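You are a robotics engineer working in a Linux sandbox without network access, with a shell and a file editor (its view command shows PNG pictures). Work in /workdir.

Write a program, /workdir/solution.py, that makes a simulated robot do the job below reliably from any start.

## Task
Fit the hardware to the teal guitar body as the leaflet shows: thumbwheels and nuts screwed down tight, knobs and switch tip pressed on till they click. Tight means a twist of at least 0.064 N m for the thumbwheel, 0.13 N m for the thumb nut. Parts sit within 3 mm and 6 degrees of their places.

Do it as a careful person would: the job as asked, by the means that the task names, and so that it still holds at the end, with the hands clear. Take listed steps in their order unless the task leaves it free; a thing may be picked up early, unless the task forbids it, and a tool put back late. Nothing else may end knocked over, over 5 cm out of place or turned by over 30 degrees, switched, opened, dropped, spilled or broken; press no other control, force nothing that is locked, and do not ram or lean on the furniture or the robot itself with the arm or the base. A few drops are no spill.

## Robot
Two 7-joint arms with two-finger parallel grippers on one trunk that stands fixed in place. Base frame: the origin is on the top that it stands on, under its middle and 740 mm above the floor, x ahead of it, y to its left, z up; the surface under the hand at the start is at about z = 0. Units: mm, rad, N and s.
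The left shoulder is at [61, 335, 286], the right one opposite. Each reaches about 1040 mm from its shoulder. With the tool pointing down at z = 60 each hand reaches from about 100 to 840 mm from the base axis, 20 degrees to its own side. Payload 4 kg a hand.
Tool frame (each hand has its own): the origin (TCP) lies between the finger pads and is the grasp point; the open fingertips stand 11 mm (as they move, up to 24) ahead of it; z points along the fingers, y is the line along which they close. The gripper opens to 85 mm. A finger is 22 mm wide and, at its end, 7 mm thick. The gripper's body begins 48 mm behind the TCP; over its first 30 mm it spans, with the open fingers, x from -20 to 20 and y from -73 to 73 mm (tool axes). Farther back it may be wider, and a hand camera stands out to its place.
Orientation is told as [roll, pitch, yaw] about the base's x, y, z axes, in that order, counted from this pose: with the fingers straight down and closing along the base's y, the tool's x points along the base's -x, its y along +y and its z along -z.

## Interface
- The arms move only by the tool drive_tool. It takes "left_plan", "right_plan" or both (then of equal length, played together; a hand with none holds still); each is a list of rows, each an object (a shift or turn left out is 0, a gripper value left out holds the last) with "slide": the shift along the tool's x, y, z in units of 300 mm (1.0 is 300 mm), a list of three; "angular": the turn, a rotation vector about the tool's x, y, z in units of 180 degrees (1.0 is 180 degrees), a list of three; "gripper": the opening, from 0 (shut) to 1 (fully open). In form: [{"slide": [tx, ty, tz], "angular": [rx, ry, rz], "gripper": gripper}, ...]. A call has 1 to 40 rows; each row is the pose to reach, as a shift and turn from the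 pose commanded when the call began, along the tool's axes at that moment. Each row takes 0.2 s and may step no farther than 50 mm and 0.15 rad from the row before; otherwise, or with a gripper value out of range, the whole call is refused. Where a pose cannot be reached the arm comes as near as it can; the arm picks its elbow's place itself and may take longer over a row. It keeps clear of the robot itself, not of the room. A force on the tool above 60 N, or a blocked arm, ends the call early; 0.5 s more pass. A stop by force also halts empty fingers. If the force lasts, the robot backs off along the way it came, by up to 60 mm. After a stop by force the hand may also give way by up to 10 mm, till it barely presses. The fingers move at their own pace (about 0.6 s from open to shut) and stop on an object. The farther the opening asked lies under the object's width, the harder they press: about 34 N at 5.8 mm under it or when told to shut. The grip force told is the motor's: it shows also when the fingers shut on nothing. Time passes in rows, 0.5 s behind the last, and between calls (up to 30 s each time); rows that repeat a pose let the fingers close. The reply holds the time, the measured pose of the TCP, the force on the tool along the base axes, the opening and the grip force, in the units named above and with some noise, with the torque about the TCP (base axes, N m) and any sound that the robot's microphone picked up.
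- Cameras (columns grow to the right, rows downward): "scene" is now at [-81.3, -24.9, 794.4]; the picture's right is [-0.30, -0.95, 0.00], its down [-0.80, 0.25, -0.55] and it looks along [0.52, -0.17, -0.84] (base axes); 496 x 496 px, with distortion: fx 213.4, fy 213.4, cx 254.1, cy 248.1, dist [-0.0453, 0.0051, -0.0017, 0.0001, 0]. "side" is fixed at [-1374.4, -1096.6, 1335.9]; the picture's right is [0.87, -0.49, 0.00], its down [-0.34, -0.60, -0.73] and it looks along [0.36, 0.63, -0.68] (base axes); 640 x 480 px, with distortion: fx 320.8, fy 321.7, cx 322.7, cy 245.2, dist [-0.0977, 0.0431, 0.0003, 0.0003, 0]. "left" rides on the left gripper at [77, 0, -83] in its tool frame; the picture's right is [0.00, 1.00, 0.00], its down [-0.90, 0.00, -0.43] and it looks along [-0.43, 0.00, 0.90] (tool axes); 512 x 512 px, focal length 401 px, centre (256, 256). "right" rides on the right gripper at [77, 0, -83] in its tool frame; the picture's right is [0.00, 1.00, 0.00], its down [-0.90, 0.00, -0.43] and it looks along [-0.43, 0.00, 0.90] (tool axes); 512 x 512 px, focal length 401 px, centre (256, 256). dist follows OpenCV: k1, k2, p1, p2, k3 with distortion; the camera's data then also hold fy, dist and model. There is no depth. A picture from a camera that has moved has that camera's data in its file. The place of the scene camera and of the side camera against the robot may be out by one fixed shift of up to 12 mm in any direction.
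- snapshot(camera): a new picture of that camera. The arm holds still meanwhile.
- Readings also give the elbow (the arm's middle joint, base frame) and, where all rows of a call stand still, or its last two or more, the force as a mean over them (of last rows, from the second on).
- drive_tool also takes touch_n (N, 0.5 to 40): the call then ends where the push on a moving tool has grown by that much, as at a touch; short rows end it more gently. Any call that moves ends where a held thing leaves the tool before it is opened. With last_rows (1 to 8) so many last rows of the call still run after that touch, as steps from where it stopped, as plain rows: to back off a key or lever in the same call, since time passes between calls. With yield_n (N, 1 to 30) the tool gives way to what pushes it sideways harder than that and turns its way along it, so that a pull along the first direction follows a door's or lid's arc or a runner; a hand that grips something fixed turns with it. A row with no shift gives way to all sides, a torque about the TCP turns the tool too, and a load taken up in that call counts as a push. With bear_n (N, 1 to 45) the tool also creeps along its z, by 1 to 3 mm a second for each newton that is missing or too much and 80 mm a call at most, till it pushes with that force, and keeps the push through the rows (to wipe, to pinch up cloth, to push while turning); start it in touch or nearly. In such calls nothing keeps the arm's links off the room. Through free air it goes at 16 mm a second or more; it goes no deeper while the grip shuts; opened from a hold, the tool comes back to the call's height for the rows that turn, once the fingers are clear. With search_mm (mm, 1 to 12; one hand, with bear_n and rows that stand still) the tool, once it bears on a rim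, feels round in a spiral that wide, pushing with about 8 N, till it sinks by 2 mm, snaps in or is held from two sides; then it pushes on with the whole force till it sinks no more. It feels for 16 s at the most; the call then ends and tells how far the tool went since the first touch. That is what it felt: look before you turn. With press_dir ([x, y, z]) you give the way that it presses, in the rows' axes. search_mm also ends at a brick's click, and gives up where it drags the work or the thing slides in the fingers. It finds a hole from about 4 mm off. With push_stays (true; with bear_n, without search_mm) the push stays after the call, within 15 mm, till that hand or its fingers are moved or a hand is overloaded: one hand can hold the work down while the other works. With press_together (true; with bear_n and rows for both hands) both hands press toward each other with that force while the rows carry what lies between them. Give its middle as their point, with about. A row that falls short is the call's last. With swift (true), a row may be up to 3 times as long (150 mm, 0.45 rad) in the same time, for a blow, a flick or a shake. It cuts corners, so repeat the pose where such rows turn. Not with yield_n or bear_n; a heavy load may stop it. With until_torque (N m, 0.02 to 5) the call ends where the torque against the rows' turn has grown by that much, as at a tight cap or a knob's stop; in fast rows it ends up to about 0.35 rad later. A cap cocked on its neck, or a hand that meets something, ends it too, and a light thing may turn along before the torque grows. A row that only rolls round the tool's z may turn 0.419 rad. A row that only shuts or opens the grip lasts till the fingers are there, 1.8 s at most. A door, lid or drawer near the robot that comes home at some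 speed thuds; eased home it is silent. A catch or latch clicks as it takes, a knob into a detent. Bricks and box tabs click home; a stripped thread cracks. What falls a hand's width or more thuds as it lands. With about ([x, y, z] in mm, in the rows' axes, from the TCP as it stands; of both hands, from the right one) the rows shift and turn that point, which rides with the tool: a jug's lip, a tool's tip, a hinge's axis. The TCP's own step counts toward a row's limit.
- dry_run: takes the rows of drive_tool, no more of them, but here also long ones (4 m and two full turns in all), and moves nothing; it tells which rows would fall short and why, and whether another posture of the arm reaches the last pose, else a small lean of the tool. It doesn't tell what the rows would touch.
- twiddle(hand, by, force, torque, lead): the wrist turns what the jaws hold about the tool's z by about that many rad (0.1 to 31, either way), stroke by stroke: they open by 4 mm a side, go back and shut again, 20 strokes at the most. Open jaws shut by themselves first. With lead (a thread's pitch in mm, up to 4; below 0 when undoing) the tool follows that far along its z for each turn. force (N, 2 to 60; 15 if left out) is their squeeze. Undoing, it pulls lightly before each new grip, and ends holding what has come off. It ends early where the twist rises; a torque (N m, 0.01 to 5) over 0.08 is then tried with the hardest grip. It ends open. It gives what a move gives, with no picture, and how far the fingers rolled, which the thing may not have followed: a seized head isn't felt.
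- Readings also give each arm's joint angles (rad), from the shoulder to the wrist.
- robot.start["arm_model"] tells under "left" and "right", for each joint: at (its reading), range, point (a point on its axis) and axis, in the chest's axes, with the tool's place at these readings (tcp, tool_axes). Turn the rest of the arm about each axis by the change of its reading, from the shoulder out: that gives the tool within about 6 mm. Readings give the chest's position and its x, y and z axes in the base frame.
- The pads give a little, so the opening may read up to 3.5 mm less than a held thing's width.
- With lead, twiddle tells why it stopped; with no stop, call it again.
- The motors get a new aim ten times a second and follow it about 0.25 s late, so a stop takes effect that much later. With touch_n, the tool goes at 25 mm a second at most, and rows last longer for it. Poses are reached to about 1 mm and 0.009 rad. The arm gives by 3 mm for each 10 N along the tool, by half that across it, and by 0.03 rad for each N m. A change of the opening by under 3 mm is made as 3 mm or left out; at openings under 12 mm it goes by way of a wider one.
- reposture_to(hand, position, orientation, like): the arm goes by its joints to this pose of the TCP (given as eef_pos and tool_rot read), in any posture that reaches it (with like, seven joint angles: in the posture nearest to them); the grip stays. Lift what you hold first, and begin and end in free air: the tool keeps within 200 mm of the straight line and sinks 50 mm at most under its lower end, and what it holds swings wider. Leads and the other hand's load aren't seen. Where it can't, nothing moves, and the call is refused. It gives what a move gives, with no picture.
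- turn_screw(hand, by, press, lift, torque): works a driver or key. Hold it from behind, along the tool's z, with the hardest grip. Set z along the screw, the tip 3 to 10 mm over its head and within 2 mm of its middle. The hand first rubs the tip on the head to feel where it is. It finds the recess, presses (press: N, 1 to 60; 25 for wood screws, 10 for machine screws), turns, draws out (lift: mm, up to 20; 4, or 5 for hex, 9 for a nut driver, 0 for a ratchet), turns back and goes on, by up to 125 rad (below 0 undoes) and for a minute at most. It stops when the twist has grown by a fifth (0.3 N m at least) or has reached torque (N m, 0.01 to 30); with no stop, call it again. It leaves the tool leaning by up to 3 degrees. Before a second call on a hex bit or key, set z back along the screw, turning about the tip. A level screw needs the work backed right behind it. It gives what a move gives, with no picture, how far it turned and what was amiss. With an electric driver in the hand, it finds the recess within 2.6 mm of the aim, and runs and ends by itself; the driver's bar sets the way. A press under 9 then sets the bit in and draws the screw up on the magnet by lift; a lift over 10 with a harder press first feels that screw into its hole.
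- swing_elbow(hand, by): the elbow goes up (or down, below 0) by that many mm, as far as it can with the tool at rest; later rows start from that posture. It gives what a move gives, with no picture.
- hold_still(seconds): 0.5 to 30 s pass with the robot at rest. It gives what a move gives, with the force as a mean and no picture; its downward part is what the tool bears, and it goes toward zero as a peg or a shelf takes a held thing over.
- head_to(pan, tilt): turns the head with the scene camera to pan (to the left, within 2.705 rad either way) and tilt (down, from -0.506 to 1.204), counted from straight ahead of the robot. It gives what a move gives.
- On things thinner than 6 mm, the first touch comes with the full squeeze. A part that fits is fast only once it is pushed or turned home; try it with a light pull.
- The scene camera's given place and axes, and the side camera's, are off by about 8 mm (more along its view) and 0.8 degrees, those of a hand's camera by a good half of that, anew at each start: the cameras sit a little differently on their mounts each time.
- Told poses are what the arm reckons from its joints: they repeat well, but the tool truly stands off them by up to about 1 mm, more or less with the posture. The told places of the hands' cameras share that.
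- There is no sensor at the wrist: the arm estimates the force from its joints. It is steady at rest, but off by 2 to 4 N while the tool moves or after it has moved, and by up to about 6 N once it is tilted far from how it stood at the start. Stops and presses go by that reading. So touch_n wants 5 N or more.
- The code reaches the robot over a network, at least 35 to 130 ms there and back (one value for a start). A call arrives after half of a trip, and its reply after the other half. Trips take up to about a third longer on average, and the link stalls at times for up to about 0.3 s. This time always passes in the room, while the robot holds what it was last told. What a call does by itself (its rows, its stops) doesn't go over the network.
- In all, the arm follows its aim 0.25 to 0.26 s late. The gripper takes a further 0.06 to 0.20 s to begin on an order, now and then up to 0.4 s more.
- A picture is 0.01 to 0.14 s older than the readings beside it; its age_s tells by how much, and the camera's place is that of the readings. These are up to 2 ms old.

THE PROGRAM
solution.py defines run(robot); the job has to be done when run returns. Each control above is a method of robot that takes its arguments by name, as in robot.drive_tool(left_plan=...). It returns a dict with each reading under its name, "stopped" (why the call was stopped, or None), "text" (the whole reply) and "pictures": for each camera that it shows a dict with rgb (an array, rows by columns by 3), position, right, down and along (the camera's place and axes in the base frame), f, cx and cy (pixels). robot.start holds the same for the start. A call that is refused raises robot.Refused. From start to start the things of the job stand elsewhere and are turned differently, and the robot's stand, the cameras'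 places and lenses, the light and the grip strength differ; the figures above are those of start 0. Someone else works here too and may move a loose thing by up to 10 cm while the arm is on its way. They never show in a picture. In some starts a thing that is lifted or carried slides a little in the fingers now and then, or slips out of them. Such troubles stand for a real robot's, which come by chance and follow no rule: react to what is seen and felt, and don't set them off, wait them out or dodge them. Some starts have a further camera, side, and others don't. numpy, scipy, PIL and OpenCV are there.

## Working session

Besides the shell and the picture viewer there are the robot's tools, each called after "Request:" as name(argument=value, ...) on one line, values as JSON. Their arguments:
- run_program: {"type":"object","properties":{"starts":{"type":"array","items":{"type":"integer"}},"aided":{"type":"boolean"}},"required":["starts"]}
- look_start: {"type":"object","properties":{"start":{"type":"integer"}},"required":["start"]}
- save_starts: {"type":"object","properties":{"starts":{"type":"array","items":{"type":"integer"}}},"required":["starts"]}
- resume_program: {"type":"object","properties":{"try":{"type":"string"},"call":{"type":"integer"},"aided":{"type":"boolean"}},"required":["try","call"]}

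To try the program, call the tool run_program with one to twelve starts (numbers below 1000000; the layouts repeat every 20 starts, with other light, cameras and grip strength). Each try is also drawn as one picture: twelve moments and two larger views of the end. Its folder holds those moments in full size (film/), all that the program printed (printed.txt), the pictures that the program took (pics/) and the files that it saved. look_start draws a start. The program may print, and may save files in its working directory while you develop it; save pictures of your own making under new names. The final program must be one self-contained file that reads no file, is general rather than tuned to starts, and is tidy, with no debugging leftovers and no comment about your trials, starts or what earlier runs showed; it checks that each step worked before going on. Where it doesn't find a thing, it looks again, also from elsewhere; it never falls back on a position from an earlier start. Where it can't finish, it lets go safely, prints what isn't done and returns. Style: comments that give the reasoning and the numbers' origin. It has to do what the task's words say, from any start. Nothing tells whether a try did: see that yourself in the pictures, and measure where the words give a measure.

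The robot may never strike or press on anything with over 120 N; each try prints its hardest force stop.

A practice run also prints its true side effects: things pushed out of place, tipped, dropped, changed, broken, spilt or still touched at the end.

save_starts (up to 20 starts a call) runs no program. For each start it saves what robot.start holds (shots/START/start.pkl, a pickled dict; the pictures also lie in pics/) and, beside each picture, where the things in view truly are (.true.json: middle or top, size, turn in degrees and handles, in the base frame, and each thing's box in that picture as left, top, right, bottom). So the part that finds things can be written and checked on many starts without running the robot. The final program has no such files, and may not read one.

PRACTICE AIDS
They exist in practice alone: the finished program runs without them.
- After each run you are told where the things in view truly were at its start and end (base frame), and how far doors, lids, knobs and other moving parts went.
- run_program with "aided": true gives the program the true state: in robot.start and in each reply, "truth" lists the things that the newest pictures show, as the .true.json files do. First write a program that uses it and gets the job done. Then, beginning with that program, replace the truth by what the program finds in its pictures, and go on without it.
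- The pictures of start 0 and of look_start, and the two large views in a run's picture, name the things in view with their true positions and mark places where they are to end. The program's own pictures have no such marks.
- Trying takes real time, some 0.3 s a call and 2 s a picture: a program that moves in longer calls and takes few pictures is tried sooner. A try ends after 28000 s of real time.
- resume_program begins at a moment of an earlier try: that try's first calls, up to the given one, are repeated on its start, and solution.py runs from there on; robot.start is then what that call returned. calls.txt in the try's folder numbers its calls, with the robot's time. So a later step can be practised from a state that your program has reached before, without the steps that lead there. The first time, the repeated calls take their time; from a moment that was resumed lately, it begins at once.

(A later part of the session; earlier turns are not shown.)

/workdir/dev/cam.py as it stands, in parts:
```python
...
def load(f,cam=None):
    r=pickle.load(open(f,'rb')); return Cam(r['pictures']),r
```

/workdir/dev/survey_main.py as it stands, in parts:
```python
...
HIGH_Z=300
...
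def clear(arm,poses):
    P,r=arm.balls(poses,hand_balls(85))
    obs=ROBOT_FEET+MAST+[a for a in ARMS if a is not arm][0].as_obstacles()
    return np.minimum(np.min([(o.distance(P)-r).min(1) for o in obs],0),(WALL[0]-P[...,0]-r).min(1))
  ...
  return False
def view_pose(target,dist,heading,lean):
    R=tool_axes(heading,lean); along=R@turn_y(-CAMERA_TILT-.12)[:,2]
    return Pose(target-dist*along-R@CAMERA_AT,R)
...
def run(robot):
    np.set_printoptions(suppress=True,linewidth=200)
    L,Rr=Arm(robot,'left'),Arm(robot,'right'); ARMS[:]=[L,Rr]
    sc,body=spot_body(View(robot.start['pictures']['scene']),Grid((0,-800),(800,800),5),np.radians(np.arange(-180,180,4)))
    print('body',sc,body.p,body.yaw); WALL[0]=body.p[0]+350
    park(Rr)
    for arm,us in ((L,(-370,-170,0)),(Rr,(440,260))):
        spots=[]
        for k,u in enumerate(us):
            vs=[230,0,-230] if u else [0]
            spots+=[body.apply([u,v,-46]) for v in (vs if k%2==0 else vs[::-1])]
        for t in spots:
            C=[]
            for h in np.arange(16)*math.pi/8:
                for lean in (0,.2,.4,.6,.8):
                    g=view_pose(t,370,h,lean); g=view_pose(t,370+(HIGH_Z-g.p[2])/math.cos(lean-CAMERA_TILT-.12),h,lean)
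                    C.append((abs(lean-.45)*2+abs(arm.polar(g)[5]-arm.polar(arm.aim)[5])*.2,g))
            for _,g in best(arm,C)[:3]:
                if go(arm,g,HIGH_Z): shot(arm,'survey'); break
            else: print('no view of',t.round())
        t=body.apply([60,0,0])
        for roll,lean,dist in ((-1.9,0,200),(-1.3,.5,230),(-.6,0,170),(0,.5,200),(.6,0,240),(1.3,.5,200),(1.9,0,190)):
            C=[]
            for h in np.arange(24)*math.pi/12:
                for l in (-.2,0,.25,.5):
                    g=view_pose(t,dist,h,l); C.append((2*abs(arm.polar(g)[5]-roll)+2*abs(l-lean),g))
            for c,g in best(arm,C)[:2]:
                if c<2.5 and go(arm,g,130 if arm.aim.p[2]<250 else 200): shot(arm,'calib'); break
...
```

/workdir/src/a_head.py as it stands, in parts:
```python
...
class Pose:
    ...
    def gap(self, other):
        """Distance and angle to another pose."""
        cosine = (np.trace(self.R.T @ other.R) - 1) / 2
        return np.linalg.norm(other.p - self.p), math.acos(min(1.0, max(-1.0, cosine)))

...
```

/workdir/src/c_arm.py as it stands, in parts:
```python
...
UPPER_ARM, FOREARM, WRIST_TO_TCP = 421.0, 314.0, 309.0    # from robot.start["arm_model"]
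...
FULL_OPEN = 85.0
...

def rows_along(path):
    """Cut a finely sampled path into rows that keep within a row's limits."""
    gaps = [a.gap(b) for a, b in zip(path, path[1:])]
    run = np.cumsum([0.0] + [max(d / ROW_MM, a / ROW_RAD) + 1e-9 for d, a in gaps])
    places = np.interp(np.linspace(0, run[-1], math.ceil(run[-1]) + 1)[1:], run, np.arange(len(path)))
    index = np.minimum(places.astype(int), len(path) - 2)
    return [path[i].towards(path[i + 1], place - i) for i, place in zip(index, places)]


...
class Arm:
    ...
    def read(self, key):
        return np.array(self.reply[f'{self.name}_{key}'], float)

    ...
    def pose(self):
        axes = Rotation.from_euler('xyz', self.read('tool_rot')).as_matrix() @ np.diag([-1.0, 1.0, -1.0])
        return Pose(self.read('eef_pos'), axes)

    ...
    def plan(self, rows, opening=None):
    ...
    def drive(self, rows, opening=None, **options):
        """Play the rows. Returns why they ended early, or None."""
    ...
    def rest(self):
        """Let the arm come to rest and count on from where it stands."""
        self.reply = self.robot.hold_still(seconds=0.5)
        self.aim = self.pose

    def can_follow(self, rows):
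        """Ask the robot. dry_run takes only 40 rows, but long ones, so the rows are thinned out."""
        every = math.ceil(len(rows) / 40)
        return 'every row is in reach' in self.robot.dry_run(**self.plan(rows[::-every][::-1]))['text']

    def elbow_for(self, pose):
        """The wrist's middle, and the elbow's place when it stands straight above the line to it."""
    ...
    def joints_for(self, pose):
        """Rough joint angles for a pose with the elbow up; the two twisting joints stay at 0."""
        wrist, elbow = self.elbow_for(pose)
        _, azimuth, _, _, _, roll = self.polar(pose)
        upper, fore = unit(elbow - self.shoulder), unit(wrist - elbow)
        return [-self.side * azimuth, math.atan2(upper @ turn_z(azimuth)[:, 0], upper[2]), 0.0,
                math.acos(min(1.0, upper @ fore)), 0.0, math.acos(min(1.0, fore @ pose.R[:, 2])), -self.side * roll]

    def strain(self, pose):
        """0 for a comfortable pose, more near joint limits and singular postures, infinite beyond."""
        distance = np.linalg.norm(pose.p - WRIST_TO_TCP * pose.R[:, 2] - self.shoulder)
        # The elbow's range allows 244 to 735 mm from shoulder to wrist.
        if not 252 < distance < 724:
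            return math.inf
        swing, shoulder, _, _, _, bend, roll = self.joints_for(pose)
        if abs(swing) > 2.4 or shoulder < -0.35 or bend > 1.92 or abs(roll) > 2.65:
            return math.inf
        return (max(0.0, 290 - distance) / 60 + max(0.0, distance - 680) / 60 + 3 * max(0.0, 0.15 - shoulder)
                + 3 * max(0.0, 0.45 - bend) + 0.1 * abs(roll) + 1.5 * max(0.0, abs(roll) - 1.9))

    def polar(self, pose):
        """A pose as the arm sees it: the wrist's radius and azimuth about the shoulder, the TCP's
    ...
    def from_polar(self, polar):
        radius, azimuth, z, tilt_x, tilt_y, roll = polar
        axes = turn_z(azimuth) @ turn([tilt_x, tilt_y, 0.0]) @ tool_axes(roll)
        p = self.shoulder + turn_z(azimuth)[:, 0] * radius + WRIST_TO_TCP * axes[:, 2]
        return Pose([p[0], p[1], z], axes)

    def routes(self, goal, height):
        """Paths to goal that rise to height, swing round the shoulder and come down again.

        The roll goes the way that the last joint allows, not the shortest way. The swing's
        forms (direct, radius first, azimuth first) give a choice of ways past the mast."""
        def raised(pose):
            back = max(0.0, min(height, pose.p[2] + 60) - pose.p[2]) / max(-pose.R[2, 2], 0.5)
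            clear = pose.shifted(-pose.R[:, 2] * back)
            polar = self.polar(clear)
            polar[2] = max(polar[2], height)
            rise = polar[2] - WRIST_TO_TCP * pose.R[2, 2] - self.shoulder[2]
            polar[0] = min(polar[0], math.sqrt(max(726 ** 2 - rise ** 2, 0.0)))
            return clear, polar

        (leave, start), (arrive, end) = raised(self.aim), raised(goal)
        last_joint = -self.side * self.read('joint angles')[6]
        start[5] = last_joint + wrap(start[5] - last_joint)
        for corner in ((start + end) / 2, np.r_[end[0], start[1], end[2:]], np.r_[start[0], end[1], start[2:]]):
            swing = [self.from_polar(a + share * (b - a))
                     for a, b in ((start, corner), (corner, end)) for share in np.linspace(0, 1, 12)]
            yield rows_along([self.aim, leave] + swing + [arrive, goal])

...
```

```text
truly, at the start (base frame, mm): tailpiece spacer middle [158.0, 229.0, 6.0], turned 160.0 degrees; guitar bridge middle [246.0, 96.0, 9.0], turned -99.0 degrees; tailpiece middle [484.0, 258.0, 8.0], turned -59.0 degrees; neck pickup middle [182.0, -418.0, 13.0], turned 60.0 degrees; pickup ring middle [287.0, -418.0, 6.0], turned -84.0 degrees; bridge pickup middle [149.0, -580.0, 13.0], turned 162.0 degrees; pickup ring middle [363.0, -552.0, 6.0], turned 39.0 degrees; pickguard middle [476.0, -440.0, 15.0], turned -87.0 degrees; switch ring middle [481.0, -541.0, 14.0], turned -87.0 degrees; thumbwheel middle [321.0, 102.0, 6.0], turned 137.0 degrees; thumbwheel middle [263.0, 156.0, 6.0], turned 89.0 degrees; thumb nut middle [15.0, 270.0, 6.0], turned -170.0 degrees; thumb nut middle [95.0, 70.0, 6.0], turned -112.0 degrees; volume knob middle [486.0, 173.0, 8.0], turned 170.0 degrees; tone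 knob middle [323.0, 273.0, 10.0], turned 44.0 degrees; tone knob middle [431.0, 152.0, 10.0], turned 103.0 degrees
truly, at the end (base frame, mm): tailpiece spacer middle [158.0, 229.0, 6.0], turned 160.0 degrees; guitar bridge middle [246.0, 96.0, 9.0], turned -99.0 degrees; tailpiece middle [484.0, 258.0, 8.0], turned -59.0 degrees; neck pickup middle [182.0, -418.0, 13.0], turned 60.0 degrees; pickup ring middle [287.0, -418.0, 6.0], turned -84.0 degrees; bridge pickup middle [149.0, -580.0, 13.0], turned 162.0 degrees; pickup ring middle [363.0, -552.0, 6.0], turned 39.0 degrees; pickguard middle [476.0, -440.0, 15.0], turned -87.0 degrees; switch ring middle [481.0, -541.0, 14.0], turned -87.0 degrees; thumbwheel middle [321.0, 102.0, 6.0], turned 137.0 degrees; thumbwheel middle [263.0, 156.0, 6.0], turned 89.0 degrees; thumb nut middle [15.0, 270.0, 6.0], turned -170.0 degrees; thumb nut middle [95.0, 70.0, 6.0], turned -112.0 degrees; tone knob middle [323.0, 273.0, 10.0], turned 44.0 degrees; guitar body middle [299.0, -149.0, 39.0], turned -90.0 degrees; leaflet middle [576.0, -150.0, 133.0], turned -90.0 degrees
 its end (1 is at the shoulder); short by 46.0 mm and 0.017 rad; another posture of th
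  route refused 8 left hand would fall short: row 19, 20, 21 (row 19: joint 1 at its end (1 is at the shoulder); short by 57.0 mm and 0.122 rad; another posture of the arm reache
  route refused -40 left hand would fall short: row 12, 13, 14, 15, 16, 17, 18, 19, 20, 21, 22, 23 (row 12: joint 1 at its end (1 is at the shoulder); short by 24.0 mm and 0.052 ra
  reposture refused it found no way there; nothing moved
  route refused -3 left hand would fall short: row 24, 25, 26, 27, 28, 29 (row 24: joint 1 at its end (1 is at the shoulder); short by 46.0 mm and 0.017 rad; another posture of th
  route refused 8 left hand would fall short: row 19, 20, 21 (row 19: joint 1 at its end (1 is at the shoulder); short by 57.0 mm and 0.122 rad; another posture of the arm reache
  route refused -40 left hand would fall short: row 12, 13, 14, 15, 16, 17, 18, 19, 20, 21, 22, 23 (row 12: joint 1 at its end (1 is at the shoulder); short by 24.0 mm and 0.052 ra
right t 57.2 rows 8 stop None p [ 512. -540.  300.] J [-1.1   0.17 -0.74  1.93  0.22  0.49 -0.15] vs [-0.46  0.11  0.    1.95  0.    0.48  0.07] elbow off [-20. -41.  -3.] err [0.788 0.001]
right t 59.6 rows 5 stop None p [ 376. -625.  300.] J [-1.21  0.22 -0.56  1.7   0.16  1.06 -0.19] vs [-0.75  0.17  0.    1.71  0.    1.05 -0.04] elbow off [-30. -34.  -3.] err [0.2   0.004]
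right t 62.5 rows 8 stop None p [  80. -734.  300.] J [-1.72  0.26 -0.26  1.6   0.07  1.3  -0.12] vs [-1.52  0.25  0.    1.6   0.    1.3  -0.05] elbow off [-26.   0.  -1.] err [1.054 0.003]
right t 64.8 rows 5 stop None p [  74. -554.  300.] J [-1.81 -0.19 -0.24  2.04 -0.04  1.28  0.02] vs [-1.51 -0.18  0.    2.05  0.    1.28 -0.06] elbow off [19.  3. -1.] err [0.542 0.004]
right t 68.2 rows 10 stop None p [ 458. -443.  300.] J [-0.85  0.37 -0.81  1.55  0.27  1.34 -0.39] vs [-0.28  0.27  0.    1.57  0.    1.3  -0.11] elbow off [-16. -86. -12.] err [0.536 0.004]
right t 70.5 rows 5 stop None p [ 555. -393.  300.] J [-0.42  0.34 -0.65  1.62  0.61  1.08 -1.21] vs [ 0.05  0.28  0.    1.64  0.    0.98 -0.84] elbow off [  8. -69.  -8.] err [0.449 0.   ]
no calib view -1.9
no calib view -1.3
no calib view -0.6
no calib view 0
no calib view 0.6
no calib view 1.3
no calib view 1.9
right t 74.2 rows 11 stop None p [ 273. -749.  330.] J [-1.43  0.43 -0.52  1.29  0.22  1.47 -0.18] vs [-1.1   0.39  0.    1.3   0.    1.45 -0.  ] elbow off [-53. -31.  -7.] err [0.39  0.006]

start 11: the program ran to its end; ended at 100 s after 89 calls; force stops 0; side effects: none; picture: runs/010_start11/film.png
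truly, at the start (base frame, mm): tailpiece spacer middle [83.0, 119.0, 4.0], turned -153.0 degrees; tailpiece spacer middle [209.0, 184.0, 6.0], turned -132.0 degrees; guitar bridge middle [505.0, 425.0, 8.0], turned -29.0 degrees; tailpiece middle [291.0, 275.0, 8.0], turned -95.0 degrees; neck pickup middle [287.0, -471.0, 13.0], turned -143.0 degrees; pickup ring middle [407.0, -303.0, 6.0], turned -81.0 degrees; bridge pickup middle [127.0, -248.0, 11.0], turned 177.0 degrees; pickup ring middle [570.0, -424.0, 4.0], turned -32.0 degrees; pickguard middle [388.0, -415.0, 16.0], turned -69.0 degrees; switch ring middle [424.0, -510.0, 16.0], turned -69.0 degrees; thumbwheel middle [221.0, 376.0, 6.0], turned -37.0 degrees; thumb nut middle [451.0, 225.0, 8.0], turned -70.0 degrees; thumb nut middle [573.0, 235.0, 6.0], turned -111.0 degrees; volume knob middle [397.0, 290.0, 10.0], turned -12.0 degrees; volume knob middle [524.0, 277.0, 9.0], turned 33.0 degrees; tone knob middle [485.0, 338.0, 10.0], turned -91.0 degrees
truly, at the end (base frame, mm): tailpiece spacer middle [83.0, 119.0, 4.0], turned -153.0 degrees; tailpiece spacer middle [209.0, 184.0, 6.0], turned -132.0 degrees; guitar bridge middle [505.0, 425.0, 8.0], turned -29.0 degrees; tailpiece middle [291.0, 275.0, 8.0], turned -95.0 degrees; neck pickup middle [287.0, -471.0, 13.0], turned -143.0 degrees; pickup ring middle [407.0, -303.0, 6.0], turned -81.0 degrees; bridge pickup middle [127.0, -248.0, 11.0], turned 177.0 degrees; pickup ring middle [570.0, -424.0, 4.0], turned -32.0 degrees; pickguard middle [388.0, -415.0, 16.0], turned -69.0 degrees; switch ring middle [424.0, -510.0, 16.0], turned -69.0 degrees; thumbwheel middle [221.0, 376.0, 6.0], turned -37.0 degrees; thumb nut middle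 [451.0, 225.0, 8.0], turned -70.0 degrees; thumb nut middle [573.0, 235.0, 6.0], turned -111.0 degrees; volume knob middle [397.0, 290.0, 10.0], turned -12.0 degrees; volume knob middle [524.0, 277.0, 9.0], turned 33.0 degrees; tone knob middle [485.0, 338.0, 10.0], turned -91.0 degrees
0.51 -0.23] elbow off [ -4. -23.  -1.] err [0.533 0.001]
right t 61.6 rows 5 stop None p [ 431. -540.  300.] J [-0.62  0.17 -0.17  1.72  0.11  1.07 -0.37] vs [-0.47  0.17  0.    1.72  0.    1.06 -0.31] elbow off [ -8. -13.  -0.] err [0.83  0.004]
right t 64.1 rows 6 stop None p [ 199. -636.  300.] J [-1.01  0.08  0.15  1.8  -0.01  1.26 -0.01] vs [-1.14  0.09  0.    1.79  0.    1.26 -0.03] elbow off [-1.  1. -0.] err [0.702 0.005]
right t 67.8 rows 12 stop None p [ 283. -239.  300.] J [-0.38 -0.17 -0.63  2.   -0.1   1.28  0.18] vs [ 0.39 -0.14  0.    2.02  0.    1.27  0.01] elbow off [-16.  43.  -3.] err [0.56  0.004]
right t 69.9 rows 4 stop None p [ 452. -295.  300.] J [-0.41  0.12 -0.57  1.8   0.11  1.04 -0.19] vs [ 0.11  0.08  0.    1.82  0.    1.04 -0.11] elbow off [  3. -28.  -1.] err [0.837 0.003]
right t 71.8 rows 3 stop None p [ 558. -287.  300.] J [-0.32  0.15 -0.51  1.93  0.34  0.51 -0.41] vs [ 0.13  0.12  0.    1.95  0.    0.49 -0.13] elbow off [  3. -31.  -1.] err [0.675 0.004]
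right t 75.7 rows 13 stop None p [ 360. -124.  132.] J [ 0.31  0.41 -0.38  2.03  0.22  0.74 -2.13] vs [ 0.6   0.38  0.    2.04  0.    0.72 -1.91] elbow off [ 31. -44.  -4.] err [0.342 0.002]
right t 78.8 rows 9 stop None p [340. -92. 166.] J [ 0.77  0.32 -0.42  2.2   0.93  0.81 -2.14] vs [ 1.11  0.29  0.    2.21  0.    0.71 -1.37] elbow off [ 44. -22.  -3.] err [0.304 0.003]
right t 81.2 rows 5 stop None p [366. -95. 107.] J [ 0.1   0.62 -0.8   1.98  0.61  0.81 -1.25] vs [ 0.65  0.47  0.    2.    0.    0.67 -0.65] elbow off [  88. -100.  -29.] err [0.994 0.004]
right t 83.9 rows 7 stop None p [358. -89. 137.] J [-0.12  0.5  -1.04  2.19  0.87  0.58 -0.74] vs [0.65 0.29 0.   2.22 0.   0.39 0.13] elbow off [  99. -106.  -32.] err [0.789 0.005]
right t 86.2 rows 5 stop None p [365. -45. 166.] J [ 0.02  0.74 -1.19  1.8   0.76  1.14 -0.16] vs [0.75 0.42 0.   1.82 0.   0.9  0.56] elbow off [ 154. -120.  -70.] err [0.593 0.004]
right t 88.5 rows 5 stop None p [ 352. -110.  136.] J [-0.65  0.92 -1.45  2.24  0.97  0.61  0.22] vs [0.24 0.36 0.   2.27 0.   0.61 1.33] elbow off [ 115. -245. -136.] err [0.647 0.005]
right t 91.6 rows 9 stop None p [331. -83. 123.] J [-0.09  0.94 -1.43  2.01  1.03  1.21  0.84] vs [0.74 0.4  0.   2.04 0.   0.7  1.88] elbow off [ 212. -152. -134.] err [0.605 0.006]
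right t 100.0 rows 32 stop None p [ 273. -749.  330.] J [-1.62  0.53 -0.92  1.28  0.42  1.53 -0.35] vs [-1.1   0.39  0.    1.3   0.    1.45 -0.  ] elbow off [-91. -67. -25.] err [0.944 0.005]
```

```bash
cd /workdir; grep -v "^right\|no calib" runs/010_start0/printed.txt | cut -c1-200 | head -22; echo; head -3 runs/010_start8/printed.txt | cut -c1-200; python3 -c "
import pickle
for s in range(20):
    r=pickle.load(open(f'shots/{s}/start.pkl','rb')); print(s,r['left_joint angles'],r['right_joint angles'],r['right_eef_pos'])"
```

```text
body 1.032345 [ 360. -100.   46.] -1.53588974175501
left t 12.4 rows 12 stop None p [577. 248. 300.] J [-0.18  0.54 -0.17  1.25 -0.32  1.39  1.67] vs [-0.07  0.53  0.    1.26  0.    1.41  1.65] elbow off [-1. 27. -2.] err [0.36  0.007]
left t 15.1 rows 6 stop None p [347. 240. 300.] J [-0.31  0.   -0.2   1.96 -0.42  1.25  1.83] vs [-0.11 -0.    0.    1.97  0.    1.24  1.68] elbow off [-2.  5.  0.] err [0.353 0.002]
left t 17.9 rows 5 stop None p [181. 108. 300.] J [-0.3  -0.27 -1.05  1.97 -0.24  1.31  0.51] vs [ 1.07 -0.11  0.    1.99  0.    1.26  0.11] elbow off [-93. -68. -15.] err [0.641 0.003]
left t 20.1 rows 4 stop None p [124. -31. 300.] J [-0.57 -0.2  -1.67  1.86 -0.32  1.1   0.57] vs [1.36 0.02 0.   1.88 0.   1.04 0.21] elbow off [-84. -28. -10.] err [0.199 0.002]
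left t 22.7 rows 6 stop None p [354.  41. 300.] J [-1.68 -0.29 -1.89  1.82 -0.71  1.22  1.59] vs [0.52 0.12 0.   1.84 0.   1.01 1.05] elbow off [ -42. -102.  -16.] err [0.591 0.002]
left t 25.3 rows 6 stop None p [595.  51. 300.] J [-2.31 -0.72 -2.04  1.24 -1.02  1.45  1.39] vs [0.33 0.52 0.   1.26 0.   1.11 0.85] elbow off [ -20. -150.  -52.] err [0.388 0.003]
left t 28.1 rows 7 stop None p [ 360. -129.  300.] J [-1.67 -0.56 -2.03  1.48 -0.9   1.29  1.32] vs [0.85 0.37 0.   1.5  0.   0.98 0.72] elbow off [ -92. -116.  -40.] err [0.34  0.002]
left t 31.9 rows 12 stop None p [ 333. -168.  132.] J [-1.71 -0.89 -2.32  1.28 -0.64  1.24  2.29] vs [1.07 0.76 0.   1.3  0.   1.08 1.81] elbow off [-110.  -73.  -42.] err [0.733 0.004]
left t 34.7 rows 7 stop None p [ 368. -149.  166.] J [-2.01 -0.78 -2.38  1.49 -1.08  1.29  2.03] vs [0.74 0.67 0.   1.51 0.   0.94 1.35] elbow off [ -79. -101.  -34.] err [0.284 0.002]
left t 37.3 rows 6 stop None p [ 362. -174.  107.] J [-1.71 -1.02 -2.14  1.22 -0.83  1.32  1.09] vs [1.03 0.84 0.   1.24 0.   1.07 0.54] elbow off [-126.  -93.  -68.] err [0.438 0.003]
left t 39.7 rows 5 stop None p [ 366. -167.  137.] J [-1.57 -0.91 -2.02  1.54 -1.03  1.06  0.81] vs [1.01 0.65 0.   1.56 0.   0.69 0.03] elbow off [-148. -119.  -81.] err [0.434 0.005]
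left t 42.5 rows 7 stop None p [ 412. -173.  166.] J [-1.79 -1.08 -1.92  1.   -0.97  1.57 -0.17] vs [ 0.96  0.84  0.    1.03  0.    1.27 -0.7 ] elbow off [-111. -110.  -86.] err [0.494 0.003]
left t 46.3 rows 5 stop None p [ 347. -160.  136.] J [-1.37 -0.87 -2.21  1.56 -0.32  0.74 -0.92] vs [ 1.29  0.69  0.    1.58  0.    0.84 -1.29] elbow off [-154.  -57.  -56.] err [0.649 0.002]
left t 49.1 rows 7 stop None p [ 380. -142.  123.] J [-1.8  -0.91 -2.3   1.28 -0.68  1.23 -1.26] vs [ 0.98  0.78  0.    1.3   0.    1.06 -1.76] elbow off [-106.  -85.  -44.] err [0.855 0.003]
  route refused 49 left hand would fall short: row 23, 24, 25, 26, 27, 28, 29 (row 23: joint 1 at its end (1 is at the shoulder); short by 21.0 mm and 0.017 rad; another posture o
  route refused 72 left hand would fall short: row 34, 35, 36, 37, 38, 39 (row 34: joint 1 at its end (1 is at the shoulder); short by 13.0 mm and 0.035 rad; another posture of th
  route refused 6 left hand would fall short: row 11, 12, 13, 14, 15, 16, 17, 18, 19, 20, 21, 22 (row 11: joint 1 at its end (1 is at the shoulder); short by 34.0 mm and 0.052 ra
  reposture refused it found no way there; nothing moved
  route refused 49 left hand would fall short: row 23, 24, 25, 26, 27, 28, 29 (row 23: joint 1 at its end (1 is at the shoulder); short by 21.0 mm and 0.017 rad; another posture o
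  route refused 72 left hand would fall short: row 34, 35, 36, 37, 38, 39 (row 34: joint 1 at its end (1 is at the shoulder); short by 13.0 mm and 0.035 rad; another posture of th
  route refused 6 left hand would fall short: row 11, 12, 13, 14, 15, 16, 17, 18, 19, 20, 21, 22 (row 11: joint 1 at its end (1 is at the shoulder); short by 34.0 mm and 0.052 ra

body 1.0730458 [350. -90.  46.] -1.53588974175501
right t 8.8 rows 32 stop None p [ 273. -749.  330.] J [ 1.65 -0.42  2.6   1.32  0.21  1.46 -0.13] vs [-1.1   0.39  0.    1.3   0.    1.45 -0.  ] elbow off [-42. -24.  -4.] err [0.34  0.003]
left t 12.8 rows 13 stop None p [567. 258. 300.] J [-0.33  0.54 -0.41  1.28 -0.2   1.36  1.59] vs [-0.1   0.5   0.    1.29  0.    1.4   1.67] elbow off [-1. 57. -7.] err [0.09  0.002]
0 [0.206, 0.372, -0.466, 1.4, 0.166, 1.408, 2.47] [-0.538, 0.604, -1.021, 1.445, 0.517, 1.379, 2.641] [525.8, -303.6, 268.9]
1 [0.421, 0.426, -0.3, 1.155, 0.122, 1.578, 2.445] [-0.895, 0.702, -1.618, 1.672, 0.702, 1.524, 2.367] [437.7, -321.6, 291.4]
2 [-0.168, 0.398, -0.524, 1.592, 0.209, 1.208, 2.745] [0.056, 0.375, -0.63, 1.482, 0.223, 1.354, 2.443] [441.8, -124.6, 303.8]
3 [-0.335, 0.464, -0.801, 1.581, 0.346, 1.244, 2.616] [0.471, 0.229, -0.276, 1.515, 0.063, 1.408, 2.393] [368.4, -76.1, 335.9]
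4 [-0.061, 0.393, -0.773, 1.517, 0.278, 1.344, 2.407] [-0.632, 0.6, -1.407, 1.419, 0.592, 1.604, 2.424] [474.1, -265.1, 341.6]
5 [0.328, 0.583, 0.888, 1.33, -0.443, 1.431, -2.606] [0.187, 0.436, -0.525, 1.506, 0.225, 1.258, 2.402] [449.8, -96.4, 263.8]
6 [0.126, 0.312, -0.443, 1.56, 0.138, 1.299, 2.555] [-0.295, 0.276, -0.866, 1.559, 0.211, 1.405, 2.557] [417.7, -192.2, 331.9]
7 [0.756, 0.553, 0.066, 0.929, -0.035, 1.665, 2.442] [-0.003, 0.087, 0.449, 1.656, -0.038, 1.407, -2.683] [380.9, -467.1, 343.7]
8 [0.01, 0.433, -0.712, 1.566, 0.295, 1.251, 2.372] [2.126, -0.504, 1.321, 1.686, 0.487, 1.588, 2.314] [381.3, -257.2, 356.2]
9 [0.38, 0.4, 0.67, 1.457, -0.251, 1.37, -2.841] [0.126, 0.414, -0.548, 1.571, 0.225, 1.22, 2.428] [444.8, -116.4, 256.1]
10 [0.264, 0.595, -0.44, 1.011, 0.243, 1.58, 2.508] [-0.853, 0.665, -1.569, 1.62, 0.663, 1.532, 2.393] [445.2, -311.9, 302.8]
11 [-0.045, 0.305, -0.616, 1.6, 0.182, 1.293, 2.543] [-0.506, 0.515, -1.145, 1.429, 0.468, 1.491, 2.519] [483.8, -247.5, 323.4]
12 [0.614, 0.557, -0.218, 0.935, 0.115, 1.66, 2.353] [-0.332, 0.305, 0.405, 1.496, -0.122, 1.365, -2.398] [411.0, -581.0, 311.8]
13 [0.4, 0.656, -0.302, 1.002, 0.183, 1.508, 2.485] [-0.85, 0.698, -1.58, 1.66, 0.702, 1.51, 2.358] [445.2, -312.1, 287.2]
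14 [0.548, 0.747, -0.206, 0.796, 0.141, 1.607, 2.445] [-0.08, 0.447, 0.625, 1.421, -0.262, 1.358, -2.428] [480.6, -546.9, 286.1]
15 [0.665, 0.492, 1.183, 1.538, -0.459, 1.421, -2.595] [0.145, 0.386, -0.55, 1.433, 0.201, 1.379, 2.442] [446.2, -109.8, 308.9]
16 [-0.476, 0.206, -0.951, 1.567, 0.169, 1.454, 2.658] [0.613, 0.274, -0.159, 1.459, 0.044, 1.41, 2.368] [373.1, -47.6, 331.7]
17 [0.681, 0.408, 1.173, 1.538, -0.377, 1.447, -2.634] [0.648, 0.314, -0.138, 1.555, 0.047, 1.272, 2.351] [374.4, -38.1, 285.2]
18 [0.429, 0.202, -0.29, 1.557, 0.058, 1.393, 2.417] [2.101, -0.548, 1.285, 1.759, 0.525, 1.555, 2.271] [375.4, -265.8, 337.1]
19 [0.131, 0.093, 0.492, 1.679, -0.045, 1.381, -2.773] [0.705, 0.342, -0.084, 1.552, 0.03, 1.248, 2.351] [375.2, -26.2, 273.5]
```

```bash
cd /workdir; python3 - <<'E'
s=open('src/c_arm.py').read()
s=s.replace("""            polar[0] = min(polar[0], math.sqrt(max(726 ** 2 - rise ** 2, 0.0)))
""","""            polar[0] = min(max(polar[0], radius_for(0.22, rise)), math.sqrt(max(726 ** 2 - rise ** 2, 0.0)))
""")
s=s.replace('''def rows_along(path):''','''def radius_for(shoulder_angle, rise):
    """How far out the wrist is, at this rise over the shoulder, when the upper arm leans out by that angle."""
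    drop = UPPER_ARM * math.cos(shoulder_angle) - rise
    return UPPER_ARM * math.sin(shoulder_angle) + math.sqrt(max(FOREARM ** 2 - drop ** 2, 0.0))


def rows_along(path):''')
s=s.replace("shoulder < -0.35","shoulder < 0.05").replace("3 * max(0.0, 0.15 - shoulder)","8 * max(0.0, 0.22 - shoulder)")
s=s.replace('''        The roll goes the way that the last joint allows, not the shortest way. The swing's
        forms (direct, radius first, azimuth first) give a choice of ways past the mast."""''','''        The roll goes the way that the last joint allows, not the shortest way. The swing keeps the
        upper arm leaning out, since upright it is singular and may flip over. Its forms (direct,
        radius first, azimuth first) give a choice of ways past the mast."""''')
open('src/c_arm.py','w').write(s)
s=open('dev/survey_main.py').read()
a=s.index('def go('); b=s.index('def view_pose')
s=s[:a]+'''LOG=open('log.txt','w')
def log(*a): print(*a,file=LOG,flush=True)
def tidy(arm):
    J=arm.read('joint angles')
    if abs(J[2])>.9 and J[1]>0:
        t=arm.reply['time']; arm.reply=arm.robot.swing_elbow(hand=arm.name,by=300); 
        log('  swing',J,arm.read('joint angles'),'dt',arm.reply['time']-t,np.round(arm.pose.gap(arm.aim),3),arm.reply['stopped'],arm.reply['text'].split('\\n')[0][:100],arm.reply['text'].split('\\n')[-1][:100]); arm.rest()
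    J=arm.read('joint angles')
    if abs(J[2])>1.3 or J[1]<-.1:
        p=arm.polar(arm.aim); g=arm.from_polar([radius_for(0,HIGH_Z+23),p[1],HIGH_Z,0,0,np.clip(p[5],-2,2)])
        t=arm.reply['time']
        try:
            e=Rotation.from_matrix(g.R@np.diag([-1.,1,-1])).as_euler('xyz')
            arm.reply=arm.robot.reposture_to(hand=arm.name,position=g.p.tolist(),orientation=e.tolist(),like=arm.joints_for(g)); arm.rest()
            log('  reposture',J,arm.read('joint angles').round(2),'dt',arm.reply['time']-t)
        except arm.robot.Refused as e: log('  reposture refused',J,e)
def go(arm,goal,height):
    tidy(arm)
    for rows in arm.routes(goal,height):
        c=clear(arm,[arm.aim]+rows)
        if c.min()>min(10,c[0]-3,c[-1]-3) and arm.can_follow(rows):
            st=arm.drive(rows+[goal]*3,FULL_OPEN)
            log(arm.name,'t',arm.reply['time'],'rows',len(rows),'stop',st,'p',goal.p.round(),'J',arm.read('joint angles').round(2),'vs',np.round(arm.joints_for(goal),2),'elbow off',(arm.read('elbow')-arm.elbow_for(goal)[1]).round(),'err',np.round(arm.pose.gap(goal),3))
            return True
        log('  route refused',round(c.min()),arm.robot.dry_run(**arm.plan(rows[::-math.ceil(len(rows)/40)][::-1]))['text'][:160])
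    return False
'''+s[b:]
s=s.replace("print('body'","log('body'").replace("print('no ","log('no ").replace("for lean in (0,.2,.4,.6,.8)","for lean in (-.3,-.15,0,.2,.4,.6,.8)")
open('dev/survey_main.py','w').write(s)
E
cat src/a_head.py src/b_view.py src/c_arm.py src/d_room.py dev/survey_main.py > solution.py; python3 -c "import solution"; rm -f log.txt
```

```text
(no output)
```

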